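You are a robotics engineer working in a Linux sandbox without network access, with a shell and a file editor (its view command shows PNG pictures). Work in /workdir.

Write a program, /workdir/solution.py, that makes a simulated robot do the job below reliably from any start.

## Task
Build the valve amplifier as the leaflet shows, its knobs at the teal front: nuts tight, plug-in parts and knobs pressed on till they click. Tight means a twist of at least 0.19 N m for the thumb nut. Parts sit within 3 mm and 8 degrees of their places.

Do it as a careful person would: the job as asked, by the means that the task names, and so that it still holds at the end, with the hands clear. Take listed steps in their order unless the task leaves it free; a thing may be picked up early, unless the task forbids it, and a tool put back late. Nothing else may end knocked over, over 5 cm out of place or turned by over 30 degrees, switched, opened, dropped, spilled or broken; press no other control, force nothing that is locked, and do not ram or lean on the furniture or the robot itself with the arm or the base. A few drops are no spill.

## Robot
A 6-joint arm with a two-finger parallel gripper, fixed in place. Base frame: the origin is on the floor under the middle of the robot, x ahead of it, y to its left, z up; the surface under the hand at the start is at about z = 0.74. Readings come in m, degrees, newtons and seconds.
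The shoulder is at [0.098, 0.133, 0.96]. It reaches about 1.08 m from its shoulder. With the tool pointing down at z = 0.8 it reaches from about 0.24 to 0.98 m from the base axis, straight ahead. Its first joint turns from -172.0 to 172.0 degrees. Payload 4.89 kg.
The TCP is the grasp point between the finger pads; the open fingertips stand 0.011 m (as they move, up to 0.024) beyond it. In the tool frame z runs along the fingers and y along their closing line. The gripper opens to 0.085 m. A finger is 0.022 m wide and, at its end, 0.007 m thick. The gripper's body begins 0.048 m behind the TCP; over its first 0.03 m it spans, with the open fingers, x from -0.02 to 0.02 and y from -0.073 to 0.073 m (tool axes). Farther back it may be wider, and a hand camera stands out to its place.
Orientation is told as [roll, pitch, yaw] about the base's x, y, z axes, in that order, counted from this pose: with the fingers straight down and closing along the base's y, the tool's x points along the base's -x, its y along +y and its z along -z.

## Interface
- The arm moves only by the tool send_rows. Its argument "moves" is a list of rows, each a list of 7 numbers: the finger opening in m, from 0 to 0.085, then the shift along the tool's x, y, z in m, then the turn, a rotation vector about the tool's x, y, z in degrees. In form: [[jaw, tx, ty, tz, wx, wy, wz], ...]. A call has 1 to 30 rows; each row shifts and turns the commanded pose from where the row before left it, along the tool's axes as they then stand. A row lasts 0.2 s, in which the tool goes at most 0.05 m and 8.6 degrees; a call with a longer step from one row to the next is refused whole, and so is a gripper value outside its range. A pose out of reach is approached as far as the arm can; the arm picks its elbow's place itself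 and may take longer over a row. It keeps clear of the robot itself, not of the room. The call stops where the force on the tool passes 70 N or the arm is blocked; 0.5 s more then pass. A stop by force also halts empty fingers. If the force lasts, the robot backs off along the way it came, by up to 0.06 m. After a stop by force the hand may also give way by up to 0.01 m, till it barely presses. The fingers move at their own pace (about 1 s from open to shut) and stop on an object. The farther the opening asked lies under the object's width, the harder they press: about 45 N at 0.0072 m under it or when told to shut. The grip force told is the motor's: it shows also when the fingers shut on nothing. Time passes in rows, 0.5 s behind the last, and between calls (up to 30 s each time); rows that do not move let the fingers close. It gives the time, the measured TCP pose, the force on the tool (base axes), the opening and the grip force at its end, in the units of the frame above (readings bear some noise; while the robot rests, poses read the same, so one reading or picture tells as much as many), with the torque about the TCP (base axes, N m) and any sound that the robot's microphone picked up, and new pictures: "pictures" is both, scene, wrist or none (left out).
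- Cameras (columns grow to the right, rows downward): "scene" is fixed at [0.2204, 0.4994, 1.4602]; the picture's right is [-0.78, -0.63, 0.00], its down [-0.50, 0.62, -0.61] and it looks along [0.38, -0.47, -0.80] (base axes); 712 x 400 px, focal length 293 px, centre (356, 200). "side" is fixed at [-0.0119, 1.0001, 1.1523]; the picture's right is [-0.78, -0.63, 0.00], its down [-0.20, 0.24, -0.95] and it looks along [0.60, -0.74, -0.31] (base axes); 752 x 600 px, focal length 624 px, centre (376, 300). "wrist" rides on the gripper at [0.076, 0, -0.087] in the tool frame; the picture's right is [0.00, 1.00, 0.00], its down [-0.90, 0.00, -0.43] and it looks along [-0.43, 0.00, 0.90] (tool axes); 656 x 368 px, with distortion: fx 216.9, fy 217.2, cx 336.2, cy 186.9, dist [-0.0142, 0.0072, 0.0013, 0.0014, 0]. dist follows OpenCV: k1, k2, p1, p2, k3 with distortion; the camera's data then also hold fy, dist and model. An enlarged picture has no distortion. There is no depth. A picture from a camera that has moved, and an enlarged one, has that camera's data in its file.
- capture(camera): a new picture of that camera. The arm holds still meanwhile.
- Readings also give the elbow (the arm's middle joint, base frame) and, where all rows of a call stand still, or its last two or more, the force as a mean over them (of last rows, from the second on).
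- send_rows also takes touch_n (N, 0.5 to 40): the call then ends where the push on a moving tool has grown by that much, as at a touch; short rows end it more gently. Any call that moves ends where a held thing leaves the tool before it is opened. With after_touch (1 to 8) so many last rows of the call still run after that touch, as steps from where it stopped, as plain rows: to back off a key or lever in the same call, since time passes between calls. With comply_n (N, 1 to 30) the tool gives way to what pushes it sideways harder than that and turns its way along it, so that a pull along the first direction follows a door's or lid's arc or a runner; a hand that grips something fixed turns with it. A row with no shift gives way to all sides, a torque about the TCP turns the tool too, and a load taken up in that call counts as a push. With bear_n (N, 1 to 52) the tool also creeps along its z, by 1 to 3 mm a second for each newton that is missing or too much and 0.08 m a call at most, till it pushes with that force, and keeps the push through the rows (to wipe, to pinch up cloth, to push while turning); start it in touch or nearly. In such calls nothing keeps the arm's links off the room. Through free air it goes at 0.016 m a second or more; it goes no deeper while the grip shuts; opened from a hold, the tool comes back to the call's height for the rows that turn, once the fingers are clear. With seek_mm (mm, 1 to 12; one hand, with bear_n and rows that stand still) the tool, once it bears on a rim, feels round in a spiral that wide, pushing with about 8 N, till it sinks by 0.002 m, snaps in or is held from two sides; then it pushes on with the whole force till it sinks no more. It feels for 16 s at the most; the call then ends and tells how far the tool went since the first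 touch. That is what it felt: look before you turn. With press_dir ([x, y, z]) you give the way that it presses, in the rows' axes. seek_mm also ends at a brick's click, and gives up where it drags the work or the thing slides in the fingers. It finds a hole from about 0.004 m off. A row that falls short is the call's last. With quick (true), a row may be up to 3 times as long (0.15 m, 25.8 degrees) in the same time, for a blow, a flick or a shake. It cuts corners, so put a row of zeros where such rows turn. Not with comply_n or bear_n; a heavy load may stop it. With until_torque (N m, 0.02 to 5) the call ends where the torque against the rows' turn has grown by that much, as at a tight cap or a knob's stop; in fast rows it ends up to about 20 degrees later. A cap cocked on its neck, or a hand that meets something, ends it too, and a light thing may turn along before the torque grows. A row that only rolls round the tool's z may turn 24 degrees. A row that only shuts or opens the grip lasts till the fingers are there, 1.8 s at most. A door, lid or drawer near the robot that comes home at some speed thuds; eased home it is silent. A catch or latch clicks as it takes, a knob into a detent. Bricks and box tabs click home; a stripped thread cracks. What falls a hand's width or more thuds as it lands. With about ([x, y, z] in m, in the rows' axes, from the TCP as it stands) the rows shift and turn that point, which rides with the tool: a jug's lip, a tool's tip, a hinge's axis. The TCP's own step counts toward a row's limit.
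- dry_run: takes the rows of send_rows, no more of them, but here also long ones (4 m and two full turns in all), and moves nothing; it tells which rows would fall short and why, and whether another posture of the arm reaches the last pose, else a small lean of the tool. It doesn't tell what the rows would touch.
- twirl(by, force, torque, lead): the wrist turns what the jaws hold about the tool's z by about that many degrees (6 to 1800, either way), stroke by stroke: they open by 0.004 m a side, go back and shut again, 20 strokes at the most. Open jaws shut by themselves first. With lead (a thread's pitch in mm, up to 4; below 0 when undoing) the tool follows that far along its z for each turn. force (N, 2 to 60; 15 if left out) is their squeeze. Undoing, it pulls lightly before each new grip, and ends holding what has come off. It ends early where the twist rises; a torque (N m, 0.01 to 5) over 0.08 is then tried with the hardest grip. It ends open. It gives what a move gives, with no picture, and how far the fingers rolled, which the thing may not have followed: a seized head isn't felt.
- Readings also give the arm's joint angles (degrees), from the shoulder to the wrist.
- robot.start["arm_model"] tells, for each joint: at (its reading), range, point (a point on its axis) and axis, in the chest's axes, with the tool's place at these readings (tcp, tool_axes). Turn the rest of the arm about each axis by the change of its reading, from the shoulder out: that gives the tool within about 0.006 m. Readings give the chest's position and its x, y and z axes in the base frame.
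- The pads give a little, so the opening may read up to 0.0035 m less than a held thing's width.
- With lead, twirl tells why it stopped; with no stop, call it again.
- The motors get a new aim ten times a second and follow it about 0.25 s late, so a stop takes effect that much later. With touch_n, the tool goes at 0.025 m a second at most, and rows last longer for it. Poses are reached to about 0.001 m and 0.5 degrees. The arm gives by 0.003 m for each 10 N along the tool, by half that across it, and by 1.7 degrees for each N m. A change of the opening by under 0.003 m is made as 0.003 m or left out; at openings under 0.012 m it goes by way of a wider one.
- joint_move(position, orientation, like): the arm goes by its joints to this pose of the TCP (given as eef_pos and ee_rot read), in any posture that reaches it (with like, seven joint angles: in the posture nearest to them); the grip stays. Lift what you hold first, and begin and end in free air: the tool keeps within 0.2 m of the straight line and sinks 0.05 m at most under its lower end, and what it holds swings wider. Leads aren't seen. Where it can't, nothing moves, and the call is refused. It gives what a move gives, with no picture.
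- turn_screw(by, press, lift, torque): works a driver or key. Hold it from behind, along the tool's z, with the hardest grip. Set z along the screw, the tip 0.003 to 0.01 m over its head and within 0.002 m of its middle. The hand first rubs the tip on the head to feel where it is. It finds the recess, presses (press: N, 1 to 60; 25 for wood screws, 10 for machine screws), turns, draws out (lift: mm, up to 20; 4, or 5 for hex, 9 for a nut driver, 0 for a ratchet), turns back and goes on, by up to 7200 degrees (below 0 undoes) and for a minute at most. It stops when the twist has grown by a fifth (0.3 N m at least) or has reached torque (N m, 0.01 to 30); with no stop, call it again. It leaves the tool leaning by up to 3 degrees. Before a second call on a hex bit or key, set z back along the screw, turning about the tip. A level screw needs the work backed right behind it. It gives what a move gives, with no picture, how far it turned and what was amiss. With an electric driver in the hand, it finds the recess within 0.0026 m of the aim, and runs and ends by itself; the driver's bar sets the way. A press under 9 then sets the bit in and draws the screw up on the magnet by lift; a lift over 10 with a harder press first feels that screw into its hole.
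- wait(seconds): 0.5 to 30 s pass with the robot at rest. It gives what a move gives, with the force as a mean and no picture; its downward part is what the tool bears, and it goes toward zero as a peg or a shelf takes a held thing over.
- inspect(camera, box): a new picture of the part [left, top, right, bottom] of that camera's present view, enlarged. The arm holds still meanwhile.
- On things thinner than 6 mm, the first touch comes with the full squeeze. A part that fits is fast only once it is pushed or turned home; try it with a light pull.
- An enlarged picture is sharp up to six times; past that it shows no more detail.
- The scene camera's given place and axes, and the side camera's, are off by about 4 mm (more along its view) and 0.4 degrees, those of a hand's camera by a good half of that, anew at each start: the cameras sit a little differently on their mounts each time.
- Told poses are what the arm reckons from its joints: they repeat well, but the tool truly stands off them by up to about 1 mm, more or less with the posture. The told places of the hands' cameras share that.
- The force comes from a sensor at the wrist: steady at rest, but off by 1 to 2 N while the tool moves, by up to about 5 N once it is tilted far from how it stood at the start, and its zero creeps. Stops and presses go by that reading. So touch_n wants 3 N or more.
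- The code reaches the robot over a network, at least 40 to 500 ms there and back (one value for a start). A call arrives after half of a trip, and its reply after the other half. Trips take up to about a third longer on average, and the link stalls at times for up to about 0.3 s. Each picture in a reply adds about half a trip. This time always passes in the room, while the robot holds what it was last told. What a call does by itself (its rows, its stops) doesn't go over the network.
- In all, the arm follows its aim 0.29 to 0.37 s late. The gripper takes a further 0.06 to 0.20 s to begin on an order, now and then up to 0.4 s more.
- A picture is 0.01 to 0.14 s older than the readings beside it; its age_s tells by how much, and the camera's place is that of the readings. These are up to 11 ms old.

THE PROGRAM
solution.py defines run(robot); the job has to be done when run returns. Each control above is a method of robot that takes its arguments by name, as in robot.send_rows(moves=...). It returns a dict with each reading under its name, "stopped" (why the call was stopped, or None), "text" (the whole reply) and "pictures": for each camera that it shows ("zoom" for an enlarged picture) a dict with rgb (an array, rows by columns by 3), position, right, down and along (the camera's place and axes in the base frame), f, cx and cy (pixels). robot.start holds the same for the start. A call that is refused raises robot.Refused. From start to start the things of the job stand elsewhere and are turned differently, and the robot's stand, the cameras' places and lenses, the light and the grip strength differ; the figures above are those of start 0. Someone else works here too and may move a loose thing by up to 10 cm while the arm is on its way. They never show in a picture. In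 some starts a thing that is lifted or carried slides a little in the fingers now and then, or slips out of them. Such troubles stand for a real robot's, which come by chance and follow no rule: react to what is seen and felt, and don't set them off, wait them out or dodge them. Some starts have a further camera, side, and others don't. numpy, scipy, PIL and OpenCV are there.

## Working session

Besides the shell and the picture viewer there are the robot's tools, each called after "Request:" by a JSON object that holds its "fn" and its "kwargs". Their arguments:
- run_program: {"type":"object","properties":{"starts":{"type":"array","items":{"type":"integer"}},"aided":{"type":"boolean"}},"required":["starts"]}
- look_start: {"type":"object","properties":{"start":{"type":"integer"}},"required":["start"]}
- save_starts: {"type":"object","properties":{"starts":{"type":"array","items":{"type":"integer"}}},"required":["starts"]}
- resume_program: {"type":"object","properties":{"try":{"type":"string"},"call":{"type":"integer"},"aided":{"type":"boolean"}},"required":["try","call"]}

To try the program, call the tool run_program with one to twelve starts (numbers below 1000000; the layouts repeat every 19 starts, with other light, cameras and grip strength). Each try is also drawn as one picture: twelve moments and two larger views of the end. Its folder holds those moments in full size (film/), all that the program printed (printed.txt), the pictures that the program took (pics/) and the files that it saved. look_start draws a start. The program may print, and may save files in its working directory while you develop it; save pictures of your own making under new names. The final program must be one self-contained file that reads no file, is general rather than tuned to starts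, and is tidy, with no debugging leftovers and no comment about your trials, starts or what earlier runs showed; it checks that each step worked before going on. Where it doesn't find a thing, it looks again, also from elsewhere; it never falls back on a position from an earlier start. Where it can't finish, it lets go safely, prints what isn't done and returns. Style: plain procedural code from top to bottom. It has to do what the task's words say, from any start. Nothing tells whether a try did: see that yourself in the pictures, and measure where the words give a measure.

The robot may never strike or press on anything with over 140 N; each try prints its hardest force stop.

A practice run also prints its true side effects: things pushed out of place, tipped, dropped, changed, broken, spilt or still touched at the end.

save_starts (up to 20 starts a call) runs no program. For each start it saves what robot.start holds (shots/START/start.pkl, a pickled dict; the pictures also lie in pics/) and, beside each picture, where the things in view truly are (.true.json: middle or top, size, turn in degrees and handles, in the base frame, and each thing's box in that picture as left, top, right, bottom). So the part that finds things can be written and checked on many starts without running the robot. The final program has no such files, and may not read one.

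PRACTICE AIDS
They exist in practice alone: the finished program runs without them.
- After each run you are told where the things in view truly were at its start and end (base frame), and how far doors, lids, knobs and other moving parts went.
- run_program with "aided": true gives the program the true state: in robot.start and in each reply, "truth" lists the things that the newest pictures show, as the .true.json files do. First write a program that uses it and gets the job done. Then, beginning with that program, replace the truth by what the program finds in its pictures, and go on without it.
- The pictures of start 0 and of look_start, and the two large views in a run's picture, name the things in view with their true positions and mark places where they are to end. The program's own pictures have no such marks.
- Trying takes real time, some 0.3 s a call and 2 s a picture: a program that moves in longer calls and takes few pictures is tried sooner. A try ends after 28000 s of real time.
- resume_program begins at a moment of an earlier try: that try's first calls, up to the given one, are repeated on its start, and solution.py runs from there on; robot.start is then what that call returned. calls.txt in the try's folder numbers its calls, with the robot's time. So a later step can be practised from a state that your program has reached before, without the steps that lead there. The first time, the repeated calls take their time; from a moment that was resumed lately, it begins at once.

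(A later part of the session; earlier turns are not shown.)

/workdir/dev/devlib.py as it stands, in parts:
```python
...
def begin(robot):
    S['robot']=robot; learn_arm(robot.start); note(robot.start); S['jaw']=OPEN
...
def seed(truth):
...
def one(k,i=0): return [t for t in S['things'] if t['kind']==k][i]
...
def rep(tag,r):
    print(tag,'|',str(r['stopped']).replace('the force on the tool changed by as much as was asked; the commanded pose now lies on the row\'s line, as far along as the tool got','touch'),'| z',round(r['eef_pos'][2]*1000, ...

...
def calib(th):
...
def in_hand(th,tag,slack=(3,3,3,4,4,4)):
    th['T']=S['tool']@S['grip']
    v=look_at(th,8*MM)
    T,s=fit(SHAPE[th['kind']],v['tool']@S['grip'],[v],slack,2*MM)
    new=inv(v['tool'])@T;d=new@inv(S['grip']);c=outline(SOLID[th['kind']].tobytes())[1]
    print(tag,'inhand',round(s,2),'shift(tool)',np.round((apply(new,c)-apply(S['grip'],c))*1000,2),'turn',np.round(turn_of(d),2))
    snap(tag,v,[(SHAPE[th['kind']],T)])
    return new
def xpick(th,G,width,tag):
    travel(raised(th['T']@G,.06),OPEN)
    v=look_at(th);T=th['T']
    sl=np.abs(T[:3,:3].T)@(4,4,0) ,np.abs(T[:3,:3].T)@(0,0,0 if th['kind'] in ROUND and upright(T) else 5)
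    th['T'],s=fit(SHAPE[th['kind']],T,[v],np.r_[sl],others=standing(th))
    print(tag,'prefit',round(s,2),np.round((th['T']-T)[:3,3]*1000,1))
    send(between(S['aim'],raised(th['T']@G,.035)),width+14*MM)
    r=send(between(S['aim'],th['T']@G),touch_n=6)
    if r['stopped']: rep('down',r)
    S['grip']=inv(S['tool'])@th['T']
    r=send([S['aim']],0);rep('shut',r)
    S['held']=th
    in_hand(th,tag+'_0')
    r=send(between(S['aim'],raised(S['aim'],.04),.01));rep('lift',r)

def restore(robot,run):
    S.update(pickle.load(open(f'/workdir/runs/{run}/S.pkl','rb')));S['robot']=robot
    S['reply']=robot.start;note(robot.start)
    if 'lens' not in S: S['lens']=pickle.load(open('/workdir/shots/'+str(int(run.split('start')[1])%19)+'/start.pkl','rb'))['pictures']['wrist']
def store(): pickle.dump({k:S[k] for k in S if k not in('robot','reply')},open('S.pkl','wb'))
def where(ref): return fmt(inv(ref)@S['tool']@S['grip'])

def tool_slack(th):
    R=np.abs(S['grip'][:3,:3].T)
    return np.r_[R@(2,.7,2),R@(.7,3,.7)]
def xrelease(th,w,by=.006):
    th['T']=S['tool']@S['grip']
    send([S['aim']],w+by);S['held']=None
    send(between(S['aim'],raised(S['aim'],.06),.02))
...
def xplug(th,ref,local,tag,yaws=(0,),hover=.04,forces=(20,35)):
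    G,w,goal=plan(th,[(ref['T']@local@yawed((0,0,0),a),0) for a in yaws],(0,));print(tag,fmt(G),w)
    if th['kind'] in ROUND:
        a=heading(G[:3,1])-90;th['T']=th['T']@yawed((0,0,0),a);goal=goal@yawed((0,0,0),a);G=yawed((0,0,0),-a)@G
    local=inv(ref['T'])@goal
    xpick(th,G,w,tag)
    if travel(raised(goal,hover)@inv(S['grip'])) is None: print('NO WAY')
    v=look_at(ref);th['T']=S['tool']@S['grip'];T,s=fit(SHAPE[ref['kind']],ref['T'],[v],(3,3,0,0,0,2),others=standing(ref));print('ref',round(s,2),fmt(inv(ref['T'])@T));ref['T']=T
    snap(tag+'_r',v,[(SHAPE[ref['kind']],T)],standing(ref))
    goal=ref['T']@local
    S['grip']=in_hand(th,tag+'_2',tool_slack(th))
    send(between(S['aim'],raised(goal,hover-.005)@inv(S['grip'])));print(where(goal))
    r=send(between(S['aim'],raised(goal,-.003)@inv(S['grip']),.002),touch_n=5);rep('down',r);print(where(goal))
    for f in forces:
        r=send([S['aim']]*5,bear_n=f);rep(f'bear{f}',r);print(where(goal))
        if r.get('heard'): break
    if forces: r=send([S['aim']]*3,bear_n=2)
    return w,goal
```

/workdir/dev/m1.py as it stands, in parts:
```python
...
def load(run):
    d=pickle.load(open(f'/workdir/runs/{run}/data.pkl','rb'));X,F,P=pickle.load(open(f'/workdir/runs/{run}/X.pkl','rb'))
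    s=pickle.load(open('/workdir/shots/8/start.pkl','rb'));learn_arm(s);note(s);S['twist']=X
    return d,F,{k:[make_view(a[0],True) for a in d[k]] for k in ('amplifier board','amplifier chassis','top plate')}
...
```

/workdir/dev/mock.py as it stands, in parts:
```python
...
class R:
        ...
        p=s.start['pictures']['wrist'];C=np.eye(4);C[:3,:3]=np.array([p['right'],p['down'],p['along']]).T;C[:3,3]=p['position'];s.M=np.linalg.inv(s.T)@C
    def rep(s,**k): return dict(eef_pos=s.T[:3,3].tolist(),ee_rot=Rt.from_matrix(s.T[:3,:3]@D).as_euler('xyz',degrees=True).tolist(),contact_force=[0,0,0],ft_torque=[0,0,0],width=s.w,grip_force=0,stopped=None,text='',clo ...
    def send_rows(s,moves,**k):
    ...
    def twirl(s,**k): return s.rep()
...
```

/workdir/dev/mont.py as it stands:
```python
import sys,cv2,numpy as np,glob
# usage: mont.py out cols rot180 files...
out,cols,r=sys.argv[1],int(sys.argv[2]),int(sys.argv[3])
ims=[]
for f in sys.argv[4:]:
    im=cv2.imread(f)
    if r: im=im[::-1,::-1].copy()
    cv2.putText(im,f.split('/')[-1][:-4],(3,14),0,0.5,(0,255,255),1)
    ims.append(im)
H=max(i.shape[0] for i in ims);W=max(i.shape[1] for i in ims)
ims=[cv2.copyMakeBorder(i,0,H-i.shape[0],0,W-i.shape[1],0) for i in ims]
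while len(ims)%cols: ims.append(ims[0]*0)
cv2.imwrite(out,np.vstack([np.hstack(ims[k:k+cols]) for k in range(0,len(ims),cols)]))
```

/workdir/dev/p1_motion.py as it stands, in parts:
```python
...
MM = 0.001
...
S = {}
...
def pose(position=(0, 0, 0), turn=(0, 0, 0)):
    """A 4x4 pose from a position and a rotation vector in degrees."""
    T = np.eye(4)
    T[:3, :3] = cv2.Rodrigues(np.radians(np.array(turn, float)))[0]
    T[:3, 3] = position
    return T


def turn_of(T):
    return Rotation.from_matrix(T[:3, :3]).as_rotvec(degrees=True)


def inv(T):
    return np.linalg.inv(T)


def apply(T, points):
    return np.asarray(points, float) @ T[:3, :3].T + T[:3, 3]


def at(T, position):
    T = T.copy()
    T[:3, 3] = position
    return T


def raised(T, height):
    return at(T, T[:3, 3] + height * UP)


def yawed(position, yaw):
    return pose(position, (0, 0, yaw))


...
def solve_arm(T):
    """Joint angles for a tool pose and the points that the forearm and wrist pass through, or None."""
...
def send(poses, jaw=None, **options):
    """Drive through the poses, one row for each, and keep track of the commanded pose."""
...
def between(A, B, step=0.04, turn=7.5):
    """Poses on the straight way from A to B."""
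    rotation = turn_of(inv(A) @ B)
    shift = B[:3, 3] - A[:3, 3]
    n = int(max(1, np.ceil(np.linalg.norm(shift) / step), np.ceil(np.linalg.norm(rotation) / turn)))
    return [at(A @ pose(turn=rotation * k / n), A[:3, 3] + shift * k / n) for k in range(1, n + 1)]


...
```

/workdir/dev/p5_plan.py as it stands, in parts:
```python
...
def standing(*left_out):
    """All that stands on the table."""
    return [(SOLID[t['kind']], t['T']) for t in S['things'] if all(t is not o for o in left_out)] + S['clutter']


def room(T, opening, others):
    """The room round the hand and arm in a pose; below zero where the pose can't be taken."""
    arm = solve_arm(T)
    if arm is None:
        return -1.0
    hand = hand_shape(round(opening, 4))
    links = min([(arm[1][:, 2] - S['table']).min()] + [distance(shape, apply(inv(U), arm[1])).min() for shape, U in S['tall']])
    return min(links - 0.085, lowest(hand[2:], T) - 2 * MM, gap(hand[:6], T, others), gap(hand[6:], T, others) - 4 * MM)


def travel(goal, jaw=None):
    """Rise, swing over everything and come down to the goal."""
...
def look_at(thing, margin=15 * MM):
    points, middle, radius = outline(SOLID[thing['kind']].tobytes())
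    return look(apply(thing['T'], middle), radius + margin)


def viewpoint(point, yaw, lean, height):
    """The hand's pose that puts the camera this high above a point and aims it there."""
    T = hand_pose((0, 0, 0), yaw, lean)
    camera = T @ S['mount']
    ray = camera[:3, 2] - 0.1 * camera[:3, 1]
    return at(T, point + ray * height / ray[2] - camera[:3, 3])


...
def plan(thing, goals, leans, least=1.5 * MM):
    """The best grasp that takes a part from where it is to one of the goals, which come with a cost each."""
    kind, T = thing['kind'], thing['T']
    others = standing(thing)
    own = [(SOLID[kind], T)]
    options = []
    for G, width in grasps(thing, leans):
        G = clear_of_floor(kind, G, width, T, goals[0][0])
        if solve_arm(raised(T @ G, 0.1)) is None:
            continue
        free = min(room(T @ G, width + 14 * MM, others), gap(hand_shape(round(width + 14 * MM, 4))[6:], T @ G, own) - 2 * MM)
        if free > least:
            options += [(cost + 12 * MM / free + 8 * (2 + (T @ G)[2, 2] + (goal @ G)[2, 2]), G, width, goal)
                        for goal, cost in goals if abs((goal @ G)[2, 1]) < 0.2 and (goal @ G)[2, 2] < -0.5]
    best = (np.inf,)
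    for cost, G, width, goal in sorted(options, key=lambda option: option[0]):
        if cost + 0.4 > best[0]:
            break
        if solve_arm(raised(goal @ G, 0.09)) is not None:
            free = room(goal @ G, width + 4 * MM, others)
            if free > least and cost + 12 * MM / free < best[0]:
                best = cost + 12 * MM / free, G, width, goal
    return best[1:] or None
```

Request:
{"fn": "resume_program", "kwargs": {"try": "016_start8", "call": 63}}

```text
start 8: the program ran to its end; ended at 346 s after 134 calls; force stops 0; side effects: none; picture: runs/017_start8/film.png
truly, at the start (base frame, m): amplifier chassis middle [0.556, 0.29, 0.776], turned -90.0 degrees; amplifier board middle [0.722, 0.46, 0.78], turned -85.0 degrees; top plate middle [0.735, 0.254, 0.764], turned -90.0 degrees; spacer sleeve middle [0.649, 0.319, 0.757], turned 2.0 degrees; spacer sleeve middle [0.511, 0.167, 0.757], turned -176.0 degrees; spacer sleeve middle [0.451, 0.364, 0.757], turned -145.0 degrees; spacer sleeve middle [0.458, 0.193, 0.757], turned -23.0 degrees; transformer middle [0.58, 0.532, 0.754], turned -85.0 degrees; speaker relay middle [0.329, 0.439, 0.75], turned -174.0 degrees; finned regulator middle [0.496, 0.62, 0.748], turned -142.0 degrees; can capacitor middle [0.643, 0.616, 0.751], turned 54.0 degrees; can capacitor middle [0.427, 0.421, 0.751], turned -41.0 degrees; radio valve middle [0.692, 0.069, 0.779], turned -95.0 degrees; radio valve middle [0.687, 0.016, 0.779], turned -95.0 degrees; control knob middle [0.607, 0.427, 0.748], turned -88.0 degrees; control knob middle [0.552, 0.468, 0.748], turned -69.0 degrees
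truly, at the end (base frame, m): amplifier chassis middle [0.557, 0.29, 0.776], turned -90.0 degrees; amplifier board middle [0.558, 0.291, 0.789], turned -90.0 degrees; top plate middle [0.735, 0.254, 0.764], turned -90.0 degrees; spacer sleeve middle [0.649, 0.319, 0.757], turned 2.0 degrees; spacer sleeve middle [0.511, 0.167, 0.757], turned -176.0 degrees; spacer sleeve middle [0.451, 0.364, 0.757], turned -145.0 degrees; spacer sleeve middle [0.458, 0.193, 0.757], turned -23.0 degrees; transformer middle [0.595, 0.291, 0.779], turned -90.0 degrees; speaker relay middle [0.447, 0.516, 0.753], turned 157.0 degrees; finned regulator middle [0.553, 0.158, 0.748], turned 99.0 degrees; can capacitor middle [0.591, 0.341, 0.78], turned 153.0 degrees; can capacitor middle [0.591, 0.241, 0.78], turned -152.0 degrees; radio valve middle [0.692, 0.069, 0.779], turned -95.0 degrees; radio valve middle [0.687, 0.016, 0.779], turned -95.0 degrees; control knob middle [0.607, 0.427, 0.748], turned -88.0 degrees; control knob middle [0.552, 0.468, 0.748], turned -69.0 degrees
 ] [-0.   0.  -0.1]
regulator_2 inhand 0.68 shift(tool) [ 1.75  0.03 -1.12] turn [-0.23  2.09  0.07]
[-0.5 -1.1 24.8] [ 0.2  0.1 -0.1]
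down | stopped in row 12: touch | z 809.8 F [-0.4  0.   0.1] w 30.0 g 37.9 {'hardest press of base, trunk or arm so far': '35 N'}
[-0.1 -0.1  6.8] [ 0.2  0.1 -0.1]
bear10 | None | z 809.7 F [-1.9  0.4 10.2] w 30.0 g 38.3 {'hardest press of base, trunk or arm so far': '35 N'}
[-0.  -0.1  6.7] [-0.2 -0.1  0. ]
bear20 | None | z 809.6 F [-3.8 -0.6 17.9] w 30.0 g 37.6 {'hardest press of base, trunk or arm so far': '35 N'}
[-0.1  0.   6.6] [-0.2  0.   0. ]
bear35 | None | z 803.9 F [ -7.5 -12.1  26.1] w 30.0 g 37.3 {'hardest press of base, trunk or arm so far': '35 N'}
[4.  0.5 0.9] [ 0.1 -0.6  0. ]
srelay [-17.2   0.   27.2] [166.3   0.   68.9] 0.027 [400.  560.  740.4] [0. 0. 0.] 0.2
srelay prefit 0.99 [-0.1 -0.6  0. ]
shut | None | z 767.2 F [-1.2  0.3  3.6] w 26.9 g 37.7 {'hardest press of base, trunk or arm so far': '35 N'}
srelay_0 inhand 0.96 shift(tool) [ 0.54 -0.2  -1.03] turn [ 0.27 -0.85  0.44]
lift | None | z 807.2 F [-1.1 -0.1  1.6] w 26.9 g 37.9 {'hardest press of base, trunk or arm so far': '35 N'}
srelay_1 inhand 0.94 shift(tool) [ 1.48 -0.18 -2.36] turn [-0.19  0.16 -0.02]
set | stopped in row 5: touch | z 766.6 F [2.1 2.  0.5] w 26.9 g 37.6 {'hardest press of base, trunk or arm so far': '35 N'}
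[ 0.8 -0.2  1.8] [-0.1 -0.2 -0.3]
relay [ 0.   0.  36.9] [  0. 180.   0.] 0.027
relay prefit 0.93 [0.7 0.4 0. ]
shut | None | z 777.7 F [-0.7  0.5  0.4] w 26.9 g 37.6 {'hardest press of base, trunk or arm so far': '35 N'}
relay_0 inhand 0.97 shift(tool) [-0.58 -0.24  1.12] turn [-0.08  1.94 -0.07]
lift | None | z 817.6 F [-0.9  0.2 -1. ] w 26.9 g 37.7 {'hardest press of base, trunk or arm so far': '35 N'}
ref 0.55 [-0.3 -0.4  0. ] [ 0.  -0.   0.1]
relay_2 inhand 0.13 shift(tool) [0.97 0.23 0.38] turn [ 0.1  -0.93  0.08]
[-0.1 -0.5 25. ] [-0.2  0.2  0.1]
down | None | z 799.7 F [-0.8 -0.3  0.1] w 0.0 g 23.1 {'hardest press of base, trunk or arm so far': '35 N'}
[ 0.  -0.  -3.7] [-0.2  0.1  0.1]
bear10 | None | z 794.8 F [-3.7 -1.1  9.3] w 0.0 g 27.8 {'hardest press of base, trunk or arm so far': '35 N'}
[ 0.1  0.4 -8.6] [-0.1 -0.   0.1]
bear20 | None | z 794.7 F [-5.9 -1.8 18.6] w 0.0 g 27.8 {'hardest press of base, trunk or arm so far': '35 N'}
[ 0.1  0.5 -8.7] [ 0.  -0.1  0.1]
bear35 | None | z 794.5 F [-9.3 -3.2 34.5] w 0.0 g 27.6 {'hardest press of base, trunk or arm so far': '35 N'}
[ 0.2  0.6 -8.9] [ 0.1 -0.4  0. ]
```

```bash
cd /workdir/runs/017_start8; sed "s/{'hardest press of base, trunk or arm so far': '35 N'}/HP/; s/stopped in row/row/" printed.txt | head -75 | cut -c1-170; python3 ../../dev/mont.py /tmp/a.png 6 0 s0_0.png s0_1.png c0_0.png c0_2.png s1_1.png c1_2.png sregulatorm_0.png sregulator_0.png sregulator_1.png regulator_0.png regulator_2.png relay_0.png; python3 -c "
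import cv2;im=cv2.imread('/tmp/a.png');print(im.shape);cv2.imwrite('/tmp/a.png',cv2.resize(im,(1800,int(im.shape[0]*1800/im.shape[1])),interpolation=cv2.INTER_AREA))"
```

```text
s0 [-16.4   0.   27.4] [166.3   0.   68.9] 0.022 [400.  560.  740.4] [0. 0. 0.] 0.2
s0 prefit 0.82 [0.5 0.8 0. ]
shut | None | z 774.7 F [-1.4  0.9 -0.8] w 21.6 g 37.4 {'the forearm leant on something, up to 35 N': '', 'hardest press of base, trunk or arm so far': '35 N'}
s0_0 inhand 0.7 shift(tool) [ 0.89 -0.13 -0.11] turn [-0.37  0.98 -1.06]
lift | None | z 807.3 F [-0.9  0.9 -1. ] w 21.6 g 37.5 {'the forearm leant on something, up to 35 N': '', 'hardest press of base, trunk or arm so far': '35 N'}
s0_1 inhand 0.94 shift(tool) [ 2.06 -0.24 -1.05] turn [-0.57  0.67 -0.63]
set | row 5: touch | z 765.9 F [2.6 1.6 1.3] w 21.6 g 38.1 HP
[ 0.2 -0.7  1.1] [-0.1 -0.1  0. ]
c0 [ 0.   0.  36.2] [127.3 127.3   0. ] 0.022
c0 prefit 0.92 [ 0.7 -0.2  0. ]
shut | None | z 776.5 F [-0.2  0.1  0.3] w 22.1 g 38.0 HP
c0_0 inhand 0.84 shift(tool) [-0.91 -0.52  1.2 ] turn [ 0.66 -0.85  0.08]
lift | None | z 816.1 F [-0.2 -0.1 -0.8] w 22.1 g 37.5 HP
ref 0.95 [-0.2  0.1  0. ] [-0.   0.   0.1]
c0_2 inhand 0.78 shift(tool) [-0.57 -0.45  0.61] turn [ 0.17 -0.77  0.  ]
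[ 0.8 -0.4 25.2] [-0.  -0.1 -0. ]
down | row 15: touch | z 805.5 F [-0.5 -0.7 -0.9] w 22.1 g 37.7 HP
[0.7 0.3 3. ] [-0.  -0.1 -0. ]
bear10 | None | z 801.7 F [-2.6 -4.3  9.8] w 22.1 g 38.2 {'heard': 'snap', 'hardest press of base, trunk or arm so far': '35 N'}
[ 1.   0.3 -0.8] [-0.  -0.3 -0. ]
s1 [-16.4   0.   27.4] [166.3   0.   68.9] 0.022 [400.  560.  740.4] [0. 0. 0.] 0.2
s1 prefit 0.85 [ 1.3 -0.2  0. ]
shut | None | z 767.2 F [4.2 1.7 1.5] w 22.1 g 38.2 HP
s1_0 inhand 0.95 shift(tool) [ 0.97  0.28 -1.77] turn [ 0.07 -0.09  0.33]
lift | None | z 807.2 F [4.1 1.3 0.4] w 22.1 g 37.8 HP
s1_1 inhand 0.6 shift(tool) [-1.65  0.49  2.33] turn [ 0.35 -2.47  0.32]
set | None | z 766.5 F [2.9 1.5 2.4] w 22.1 g 38.3 HP
[ 0.   0.1 -3.5] [-0.1  0.1 -0.1]
c1 [ 0.   0.  36.2] [127.3 127.3   0. ] 0.022
c1 prefit 0.91 [0.2 0.2 0. ]
shut | None | z 776.5 F [-0.5  0.1 -0.2] w 22.1 g 38.1 HP
c1_0 inhand 0.86 shift(tool) [-0.99 -0.67  1.07] turn [ 0.52 -0.84  0.07]
lift | None | z 816.4 F [-0.5 -0.1 -0.6] w 22.1 g 37.6 HP
ref 0.94 [ 0.1  0.6 -0. ] [ 0. -0.  0.]
c1_2 inhand 0.86 shift(tool) [-0.75 -0.56  0.74] turn [-0.06 -0.94  0.  ]
[ 0.6 -0.2 24.7] [ 0. -0. -0.]
down | row 13: touch | z 804.8 F [-0.1 -1.6 -1.2] w 22.1 g 37.9 HP
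[0.5 0.  2.4] [-0.1 -0.1 -0. ]
bear10 | None | z 801.5 F [-2.4 -3.9  7.8] w 22.1 g 37.9 {'heard': 'snap', 'hardest press of base, trunk or arm so far': '35 N'}
[ 0.7  0.1 -0.9] [ 0.  -0.3 -0. ]
sregulatorm prefit 0.47 [ 0.1 -0.2  0. ]
shut | None | z 772.2 F [1.  0.4 0.6] w 28.8 g 37.7 HP
sregulatorm_0 inhand 0.49 shift(tool) [0.38 0.34 0.76] turn [ 0.77 -0.17 -0.42]
lift | None | z 812.0 F [ 0.5  0.6 -0.5] w 28.8 g 37.3 HP
set | row 8: touch | z 772.2 F [-2.  -0.4  0.4] w 28.8 g 37.7 HP
sregulator [-20.3   0.   25.2] [159.7   0.   83.1] 0.0285 [400.  560.  740.4] [0. 0. 0.] 0.1
sregulator prefit 0.53 [-0.7  1.3 -0. ]
shut | None | z 768.3 F [-1.5  1.2  0.1] w 30.0 g 37.5 HP
sregulator_0 inhand 0.59 shift(tool) [ 1.98  0.3  -2.78] turn [-0.09  0.91  0.72]
lift | None | z 808.2 F [-1.4  0.9 -1.2] w 30.0 g 38.2 HP
sregulator_1 inhand 0.57 shift(tool) [ 0.81 -0.02 -0.91] turn [-0.27 -0.64  0.38]
set | row 5: touch | z 764.0 F [2.6 2.2 1.7] w 30.0 g 37.7 HP
[ 0.  -0.3 -0.1] [0.  0.2 0.1]
regulator [ 0.   0.  38.8] [180.  -0.   0.] 0.0285
regulator prefit 0.55 [ 0.7 -0.2 -0. ]
shut | None | z 779.1 F [-0.5  0.   0.4] w 30.0 g 38.2 HP
regulator_0 inhand 0.56 shift(tool) [ 1.21  0.06 -1.6 ] turn [-0.34  0.18 -0.21]
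lift | None | z 819.2 F [-0.7  0.2 -0.7] w 30.0 g 37.8 HP
ref 0.91 [ 0.6 -0.6  0. ] [-0.   0.  -0.1]
regulator_2 inhand 0.68 shift(tool) [ 1.75  0.03 -1.12] turn [-0.23  2.09  0.07]
[-0.5 -1.1 24.8] [ 0.2  0.1 -0.1]
down | row 12: touch | z 809.8 F [-0.4  0.   0.1] w 30.0 g 37.9 HP
[-0.1 -0.1  6.8] [ 0.2  0.1 -0.1]
bear10 | None | z 809.7 F [-1.9  0.4 10.2] w 30.0 g 38.3 HP
[-0.  -0.1  6.7] [-0.2 -0.1  0. ]
bear20 | None | z 809.6 F [-3.8 -0.6 17.9] w 30.0 g 37.6 HP
[-0.1  0.   6.6] [-0.2  0.   0. ]
bear35 | None | z 803.9 F [ -7.5 -12.1  26.1] w 30.0 g 37.3 HP
[4.  0.5 0.9] [ 0.1 -0.6  0. ]
srelay [-17.2   0.   27.2] [166.3   0.   68.9] 0.027 [400.  560.  740.4] [0. 0. 0.] 0.2
srelay prefit 0.99 [-0.1 -0.6  0. ]
shut | None | z 767.2 F [-1.2  0.3  3.6] w 26.9 g 37.7 HP
srelay_0 inhand 0.96 shift(tool) [ 0.54 -0.2  -1.03] turn [ 0.27 -0.85  0.44]
lift | None | z 807.2 F [-1.1 -0.1  1.6] w 26.9 g 37.9 HP
srelay_1 inhand 0.94 shift(tool) [ 1.48 -0.18 -2.36] turn [-0.19  0.16 -0.02]
(746, 3936, 3)
```

```bash
cd /workdir/runs/017_start8; python3 - <<'E'
import cv2,numpy as np
N='s0_0 s0_1 c0_0 c0_2 s1_1 c1_2 sregulatorm_0 sregulator_0 sregulator_1 regulator_0 regulator_2 relay_0'.split()
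r=[]
for n in N:
    im=cv2.imread(n+'.png');print(im.shape,end='');h,w=im.shape[:2];im=cv2.resize(im,(int(w*330/h),330));im=cv2.copyMakeBorder(im,0,0,0,max(0,440-im.shape[1]),0)[:,:440].copy();cv2.putText(im,n,(3,14),0,.5,(0,255,255));r.append(im)
cv2.imwrite('/tmp/a.png',np.vstack([np.hstack(r[i:i+4]) for i in (0,4,8)]))
E
ls film | head -20
```

```text
(373, 656, 3)(373, 656, 3)(373, 656, 3)(373, 656, 3)(373, 656, 3)(373, 656, 3)(373, 656, 3)(373, 656, 3)(373, 656, 3)(373, 656, 3)(373, 656, 3)(373, 656, 3)00_67s.png
01_79s.png
02_96s.png
03_107s.png
04_131s.png
05_148s.png
06_191s.png
07_212s.png
08_237s.png
09_263s.png
10_314s.png
11_346s.png
```

View /tmp/a.png

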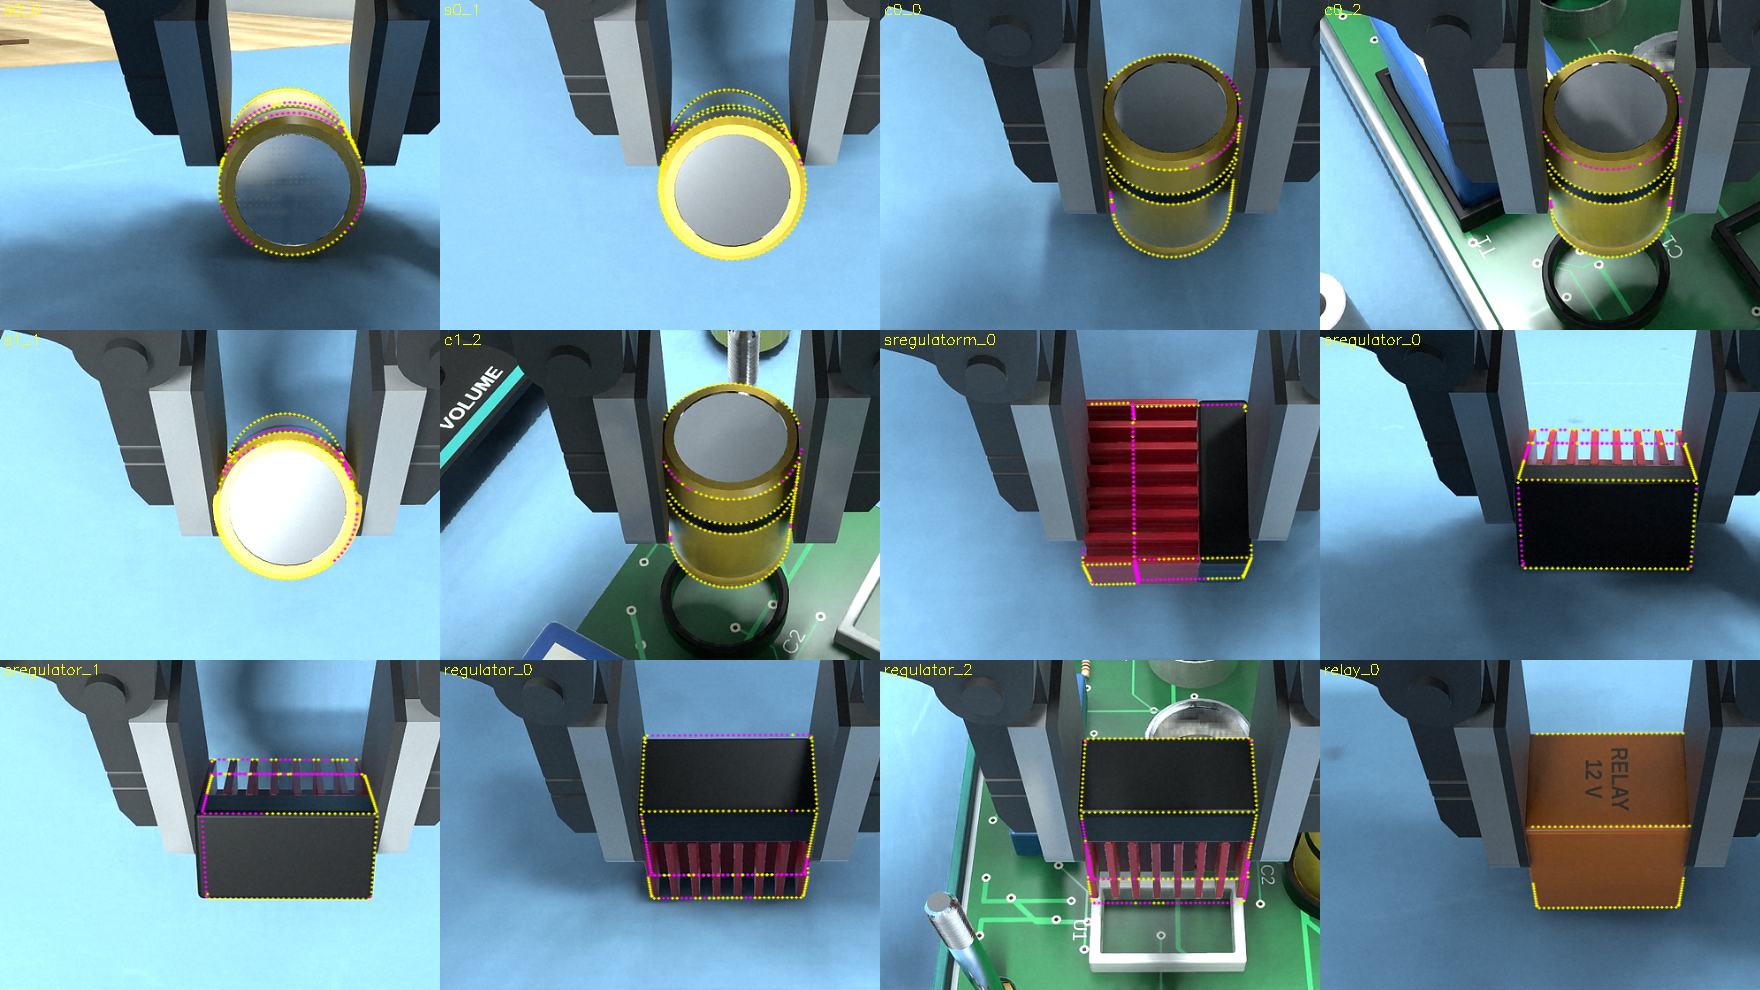

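```bash
cd /workdir/runs/017_start8; sed -n 1,10p calls.txt; python3 -c "
import cv2;im=cv2.imread('film/03_107s.png');print(im.shape)"; python3 - <<'E'
exec(open('/workdir/dev/devlib.py').read())
S.update(pickle.load(open('/workdir/runs/016_start8/S.pkl','rb')))
c=one('capacitor');G=pose((-.0164,0,.0274),(166.3,0,68.9));T=c['T']@G
q,ch=solve_arm(T);print(q,'\n',ch-[0,0,.74],T[:3,2])
E
```

```text
1 4.4 s send_rows
2 4.4 s inspect
3 7.8 s send_rows
4 7.8 s inspect
5 11.2 s send_rows
6 11.3 s inspect
7 14.7 s send_rows
8 14.7 s inspect
9 18.1 s send_rows
10 18.1 s inspect
(400, 640, 3)
[ 32.939  56.856  88.381 188.251  75.289 -15.231] 
 [[0.462 0.26  0.275]
 [0.49  0.278 0.227]
 [0.518 0.297 0.179]
 [0.546 0.315 0.13 ]
 [0.51  0.371 0.13 ]
 [0.473 0.427 0.13 ]
 [0.535 0.467 0.199]
 [0.564 0.507 0.149]] [ 0.416  0.572 -0.707]
```

View /workdir/runs/017_start8/film/03_107s.png

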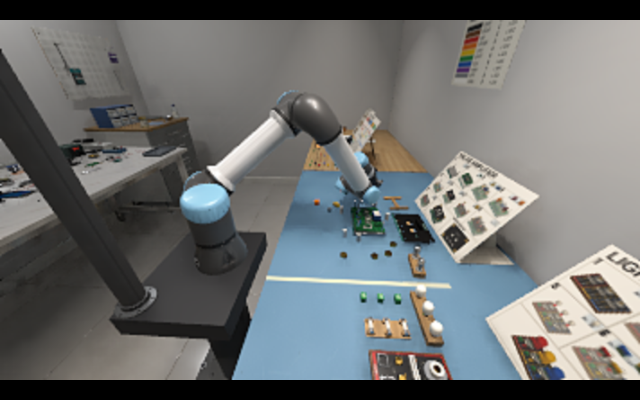

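```bash
cd /workdir
python3 - <<'E'
s=open('dev/p5_plan.py').read()
s=s.replace("for shape, U in S['tall']])","for shape, U in others])")
open('dev/p5_plan.py','w').write(s)
s=open('dev/devlib.py').read()
s=s.replace("'mean force') and not k.startswith(('joints allow','stopped in'))","'mean force') and not k.startswith(('joints allow','stopped in','hardest press'))")
s=s.replace("""    S['grip']=inv(S['tool'])@th['T']
    r=send([S['aim']],0);rep('shut',r)
    S['held']=th
    in_hand(th,tag+'_0')
""","""    r=send([S['aim']],0)
    m=inv(th['T']@G)@S['tool'];S['grip']=inv(G@pose(m[:3,3]*(1,0,1),turn_of(m)*(0,1,0)))
    S['held']=th
    S['seen']=S['grip'];S['seen']=in_hand(th,tag+'_0',tool_slack(th)*2)
""").replace("r=send(between(S['aim'],raised(S['aim'],.04),.01));rep('lift',r)","r=send(between(S['aim'],raised(S['aim'],.04),.01));print('w',r['width'],r['stopped'])")
s=s.replace("T,s=fit(SHAPE[th['kind']],v['tool']@S['grip'],[v],slack,2*MM)","T,s=fit(SHAPE[th['kind']],v['tool']@S['seen'],[v],slack,2*MM)").replace("d=new@inv(S['grip'])","d=new@inv(S['seen'])").replace("np.round((apply(new,c)-apply(S['grip'],c))*1000,2)","np.round((apply(new,c)-apply(S['seen'],c))*1000,2)")
s=s.replace("    S['grip']=in_hand(th,tag+'_2',tool_slack(th))","""    new=in_hand(th,tag+'_2',tool_slack(th))
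    S['grip']=new if th['kind']=='plate' else at(S['grip'],S['grip'][:3,3]+(0,0,(new-S['seen'])[2,3]))""")
s=s.replace("fit(SHAPE[th['kind']],T,[v],np.r_[sl],others=standing(th))","fit(SHAPE[th['kind']],T,[v],np.r_[sl],(7 if th['kind'] in('nut','knob') else 3)*MM,others=standing(th))")
s=s.replace("    send(between(S['aim'],raised(goal,hover-.005)@inv(S['grip'])));print(where(goal))","    send(between(S['aim'],raised(goal,hover-.005)@inv(S['grip'])))")
s=s.replace("    if travel(raised(goal,hover)@inv(S['grip'])) is None: print('NO WAY')","    r=travel(raised(goal,hover)@inv(S['grip']))\n    if r is None or r['stopped']: print('NO WAY',r and r['stopped']);store();raise SystemExit")
open('dev/devlib.py','w').write(s)
E
cat > solution.py <<'E'
exec(open('/workdir/dev/devlib.py').read())
def run(robot):
    restore(robot,'017_start8')
    one('relay')['T']=yawed((.447,.516,.7404),157);one('regulator')['T']=yawed((.553,.158,.7484),99)@pose(turn=(0,90,0))@pose((0,0,-.0145))
    b,c,p=one('board'),one('chassis'),one('plate')
    for i,(x,y) in enumerate(STUDS):
        s=one('sleeve',i)
        w,goal=xplug(s,c,pose((x*MM,y*MM,.025)),f'sl{i}',range(0,360,15),.058,());xrelease(s,w)
    w,goal=xplug(p,c,pose((0,0,.062)),'plate',(0,),.028,());xrelease(p,w,.012)
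    n=one('nut',3)
    w,goal=xplug(n,p,pose((-.081,-.048,0)),'nut',range(0,360,15),.022,())
    print(S['reply']['joint angles'])
    store()
    r=robot.twirl(by=720,force=15,torque=.25,lead=1.0);print(r['text'])
E
python3 dev/mock.py 8 2>&1 | grep -E "^(sl|plate|nut|NO|Trace|.*Error)" | grep -v -E "inhand|prefit" | cut -c1-200;  tail -1 runs/017_start8/calls.txt
```

```text
sl0 [ 0.   0.  41.5] [180.  -0.   0.] 0.015
sl1 [ 0.   0.  41.5] [166.3 -68.9   0. ] 0.015
sl2 [ 0.   0.  41.5] [ 68.9 166.3   0. ] 0.015
sl3 [ 0.   0.  41.5] [  68.9 -166.3   -0. ] 0.015
plate [ 0.  32.  22.9] [127.3 127.3   0. ] 0.056
nut [ 0.   0.  27.6] [127.3 127.3   0. ] 0.024399999999999998
Traceback (most recent call last):
KeyError: 'joint angles'
197 345.9 s send_rows
```

```bash
cd /workdir; sed -i 's/options += \[(cost + 12 \* MM \/ free + 8/options += [(cost + 12 * MM \/ free + 20 * width + 8/' dev/p5_plan.py; sed -i "s/stopped=None,text='',clock=0,/stopped=None,text='',clock=0,**{'joint angles':[0]*7},/" dev/mock.py; python3 dev/mock.py 8 2>&1 | grep -E "^(plate|NO|Trace|.*Error)" | grep -v -E "inhand|prefit" | cut -c1-200
```

```text
plate [ 0.  32.  27.4] [  0. 180.   0.] 0.016
```

Request:
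{"fn": "resume_program", "kwargs": {"try": "017_start8", "call": 197}}

```text
start 8: the program ran to its end; ended at 525 s after 86 calls; force stops 1, the hardest at 70 N; side effects: none; picture: runs/018_start8/film.png
truly, at the start (base frame, m): amplifier chassis middle [0.556, 0.29, 0.776], turned -90.0 degrees; amplifier board middle [0.722, 0.46, 0.78], turned -85.0 degrees; top plate middle [0.735, 0.254, 0.764], turned -90.0 degrees; spacer sleeve middle [0.649, 0.319, 0.757], turned 2.0 degrees; spacer sleeve middle [0.511, 0.167, 0.757], turned -176.0 degrees; spacer sleeve middle [0.451, 0.364, 0.757], turned -145.0 degrees; spacer sleeve middle [0.458, 0.193, 0.757], turned -23.0 degrees; transformer middle [0.58, 0.532, 0.754], turned -85.0 degrees; speaker relay middle [0.329, 0.439, 0.75], turned -174.0 degrees; finned regulator middle [0.496, 0.62, 0.748], turned -142.0 degrees; can capacitor middle [0.643, 0.616, 0.751], turned 54.0 degrees; can capacitor middle [0.427, 0.421, 0.751], turned -41.0 degrees; radio valve middle [0.692, 0.069, 0.779], turned -95.0 degrees; radio valve middle [0.687, 0.016, 0.779], turned -95.0 degrees; control knob middle [0.607, 0.427, 0.748], turned -88.0 degrees; control knob middle [0.552, 0.468, 0.748], turned -69.0 degrees
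truly, at the end (base frame, m): amplifier chassis middle [0.514, 0.275, 0.776], turned -61.0 degrees; amplifier board middle [0.515, 0.274, 0.789], turned -61.0 degrees; top plate middle [0.612, 0.313, 0.791], turned -77.0 degrees; spacer sleeve middle [0.505, 0.401, 0.747], turned -169.0 degrees; spacer sleeve middle [0.517, 0.142, 0.757], turned 172.0 degrees; spacer sleeve middle [0.581, 0.376, 0.747], turned -83.0 degrees; spacer sleeve middle [0.642, 0.206, 0.747], turned -141.0 degrees; transformer middle [0.547, 0.292, 0.779], turned -62.0 degrees; speaker relay middle [0.49, 0.275, 0.778], turned 52.0 degrees; finned regulator middle [0.535, 0.218, 0.778], turned 119.0 degrees; can capacitor middle [0.52, 0.334, 0.78], turned -179.0 degrees; can capacitor middle [0.568, 0.246, 0.781], turned -143.0 degrees; radio valve middle [0.692, 0.069, 0.779], turned -95.0 degrees; radio valve middle [0.687, 0.016, 0.779], turned -95.0 degrees; control knob middle [0.607, 0.427, 0.748], turned -88.0 degrees; control knob middle [0.552, 0.468, 0.748], turned -69.0 degrees
] w 5.5 g 37.6 {'stops so far': '1, the hardest at 70 N'}
[-2.8 -0.2 45.6] [-0.1  0.2 -0.3]
sl2 [ 0.   0.  41.5] [155.9 -90.    0. ] 0.015
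sl2 prefit 0.94 [ 0.8 -0.1 -0. ]
down | stopped in row 1: touch | z 789.9 F [-0.8  1.5  0.4] w 28.3 g 0.0 {'stops so far': '1, the hardest at 70 N'}
sl2_0 inhand 0.82 shift(tool) [-0.11  0.56 -0.  ] turn [-1.46 -0.51  0.02]
w 0.0144 None
ref 0.25 [-1.1 -1.   0. ] [-0.  -0.  -0.3]
sl2_2 inhand 0.84 shift(tool) [-0.1  -0.03  0.23] turn [-0.05  0.03 -0.  ]
down | None | z 812.9 F [-0.9  0.3 -0.2] w 14.4 g 38.1 {'stops so far': '1, the hardest at 70 N'}
[-0.1 -0.2 -2.2] [-0.2  0.   0.1]
sl3 [ 0.   0.  41.5] [142.8 109.6   0. ] 0.015
sl3 prefit 0.88 [ 0.4 -0.4 -0. ]
sl3_0 inhand 0.8 shift(tool) [-0.85  0.18  0.61] turn [ 0.35 -0.08  0.  ]
w 0.0144 None
ref 0.22 [-0.7  0.6  0. ] [-0.  -0.  -0.1]
sl3_2 inhand 0.77 shift(tool) [ 0.01  0.05 -0.02] turn [-0.07 -0.05 -0.  ]
down | None | z 804.9 F [-1.   0.2 -0.2] w 14.4 g 38.3 {'stops so far': '1, the hardest at 70 N'}
[ 0.  -0.4 -2.1] [-0.4 -0.1 -0.1]
plate [ 0.  32.  27.4] [  0. 180.   0.] 0.016
plate prefit 0.92 [ 0.4  0.3 -0. ]
plate_0 inhand 0.89 shift(tool) [-0.36  0.92 -0.37] turn [-0.09 -0.01  0.2 ]
w 0.0161 None
ref 0.0 [-0.  0.  0.] [ 0.  0. -0.]
plate_2 inhand 0.89 shift(tool) [-0.01 -0.04  0.04] turn [-0.06  0.03  0.01]
down | stopped in row 8: touch | z 842.8 F [ 0.   0.6 -2.1] w 16.1 g 38.2 {'stops so far': '1, the hardest at 70 N'}
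[ 0.3  1.1 12.6] [0.1 0.1 0.2]
nut [ 0.   0.  27.6] [127.3 127.3   0. ] 0.024399999999999998
nut prefit 0.95 [ 0.2  0.4 -0. ]
nut_0 inhand 0.96 shift(tool) [-0.69  0.24  0.65] turn [-0.07 -0.36 -0.  ]
w 0.0247 None
ref 0.35 [-2.  -0.8 -0. ] [-0.   0.  -0.1]
nut_2 inhand 0.95 shift(tool) [-0.16 -0.04  0.13] turn [ 0.12 -0.3   0.  ]
down | None | z 839.5 F [-1.1 -0.4 -0.5] w 24.7 g 38.3 {'stops so far': '1, the hardest at 70 N'}
[ 0.6 -0.  -3.7] [0.1 0.2 0.2]
[26.6, 24.9, 0.0, 107.6, 132.9, 90.2, -154.9]
clock: 524.5
eef_pos: [0.5094, 0.3738, 0.8354]
ee_rot: [-0.4, -0.4, 51.2]
contact_force: [-0.7, 0.3, -0.2]
mean force: [-0.89, 0.03, -0.35]
ft_torque: [-0.03, -0.11, -0.02]
width: 0.0
grip_force: 30.1
joint angles: [26.6, 25.2, 0.0, 107.9, 133.6, 90.2, -24.6]
elbow: [0.2189, 0.0872, 1.345]
chest position: [0.0, -0.0001, 0.96]
chest axes: [[1.0, 0.0, 0.0], [0.0, 1.0, 0.0], [0.0, 0.0, 1.0]]
hardest press of base, trunk or arm so far: 35 N
stops so far: 1, the hardest at 70 N
fingers rolled: 310.0
strokes: 2
stopped: the grip shut on nothing
```

```bash
cd /workdir; cat > solution.py <<'E'
exec(open('/workdir/dev/devlib.py').read())
def run(robot):
    begin(robot); seed(robot.start['truth'])
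    for p in ((.641,.144),(.6125,.093),(.5615,.078),(.451,.080)): S['things'].append({'kind':'nut','T':yawed((*p,S['table']),0)})
    S['things'].append({'kind':'knob','T':yawed((.3965,.3767,S['table']),0)})
    S['things'].append({'kind':'holder','T':yawed((.6897,.0424,S['table']),-95.3)})
    b,c,p=one('board'),one('chassis'),one('plate')
    calib(b)
    travel(viewpoint(c['T'][:3,3],20,0,.22));v=look_at(c);c['T'],s=fit(SHAPE['chassis'],c['T'],[v],(4,4,0,0,0,3))
    w,goal=xplug(b,c,pose((0,0,.025)),'board',(0,),.06,());xrelease(b,w,.012)
    calib(b);S['table']=b['T'][2,3]-.025;c['T'][2,3]=S['table']
    for i,(x,y) in enumerate(STUDS):
        s=one('sleeve',i)
        w,goal=xplug(s,c,pose((x*MM,y*MM,.025)),f'sl{i}',range(0,360,15),.058,());xrelease(s,w)
    travel(viewpoint(c['T'][:3,3],20,0,.22));v=look_at(c);c['T'],s=fit(SHAPE['chassis'],c['T'],[v],(4,4,0,0,0,3),others=standing(c));print('c',s)
    w,goal=xplug(p,c,pose((0,0,.062)),'plate',(0,),.028,());xrelease(p,w,.012)
    n=one('nut',3)
    w,goal=xplug(n,p,pose((-.081,-.048,0)),'nut',range(0,360,15),.022,())
    print(S['reply']['joint angles'])
    store()
    r=robot.twirl(by=720,force=15,torque=.25,lead=1.0);print(r['text'])
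E
sed -i "s/S\['grip'\]=new if th\['kind'\]=='plate'/S['grip']=new if th['kind'] in('plate','board')/" dev/devlib.py
python3 dev/mock.py 8 2>&1 | grep -E "^(NO|Trace|.*Error)"
```

```text
(no output)
```

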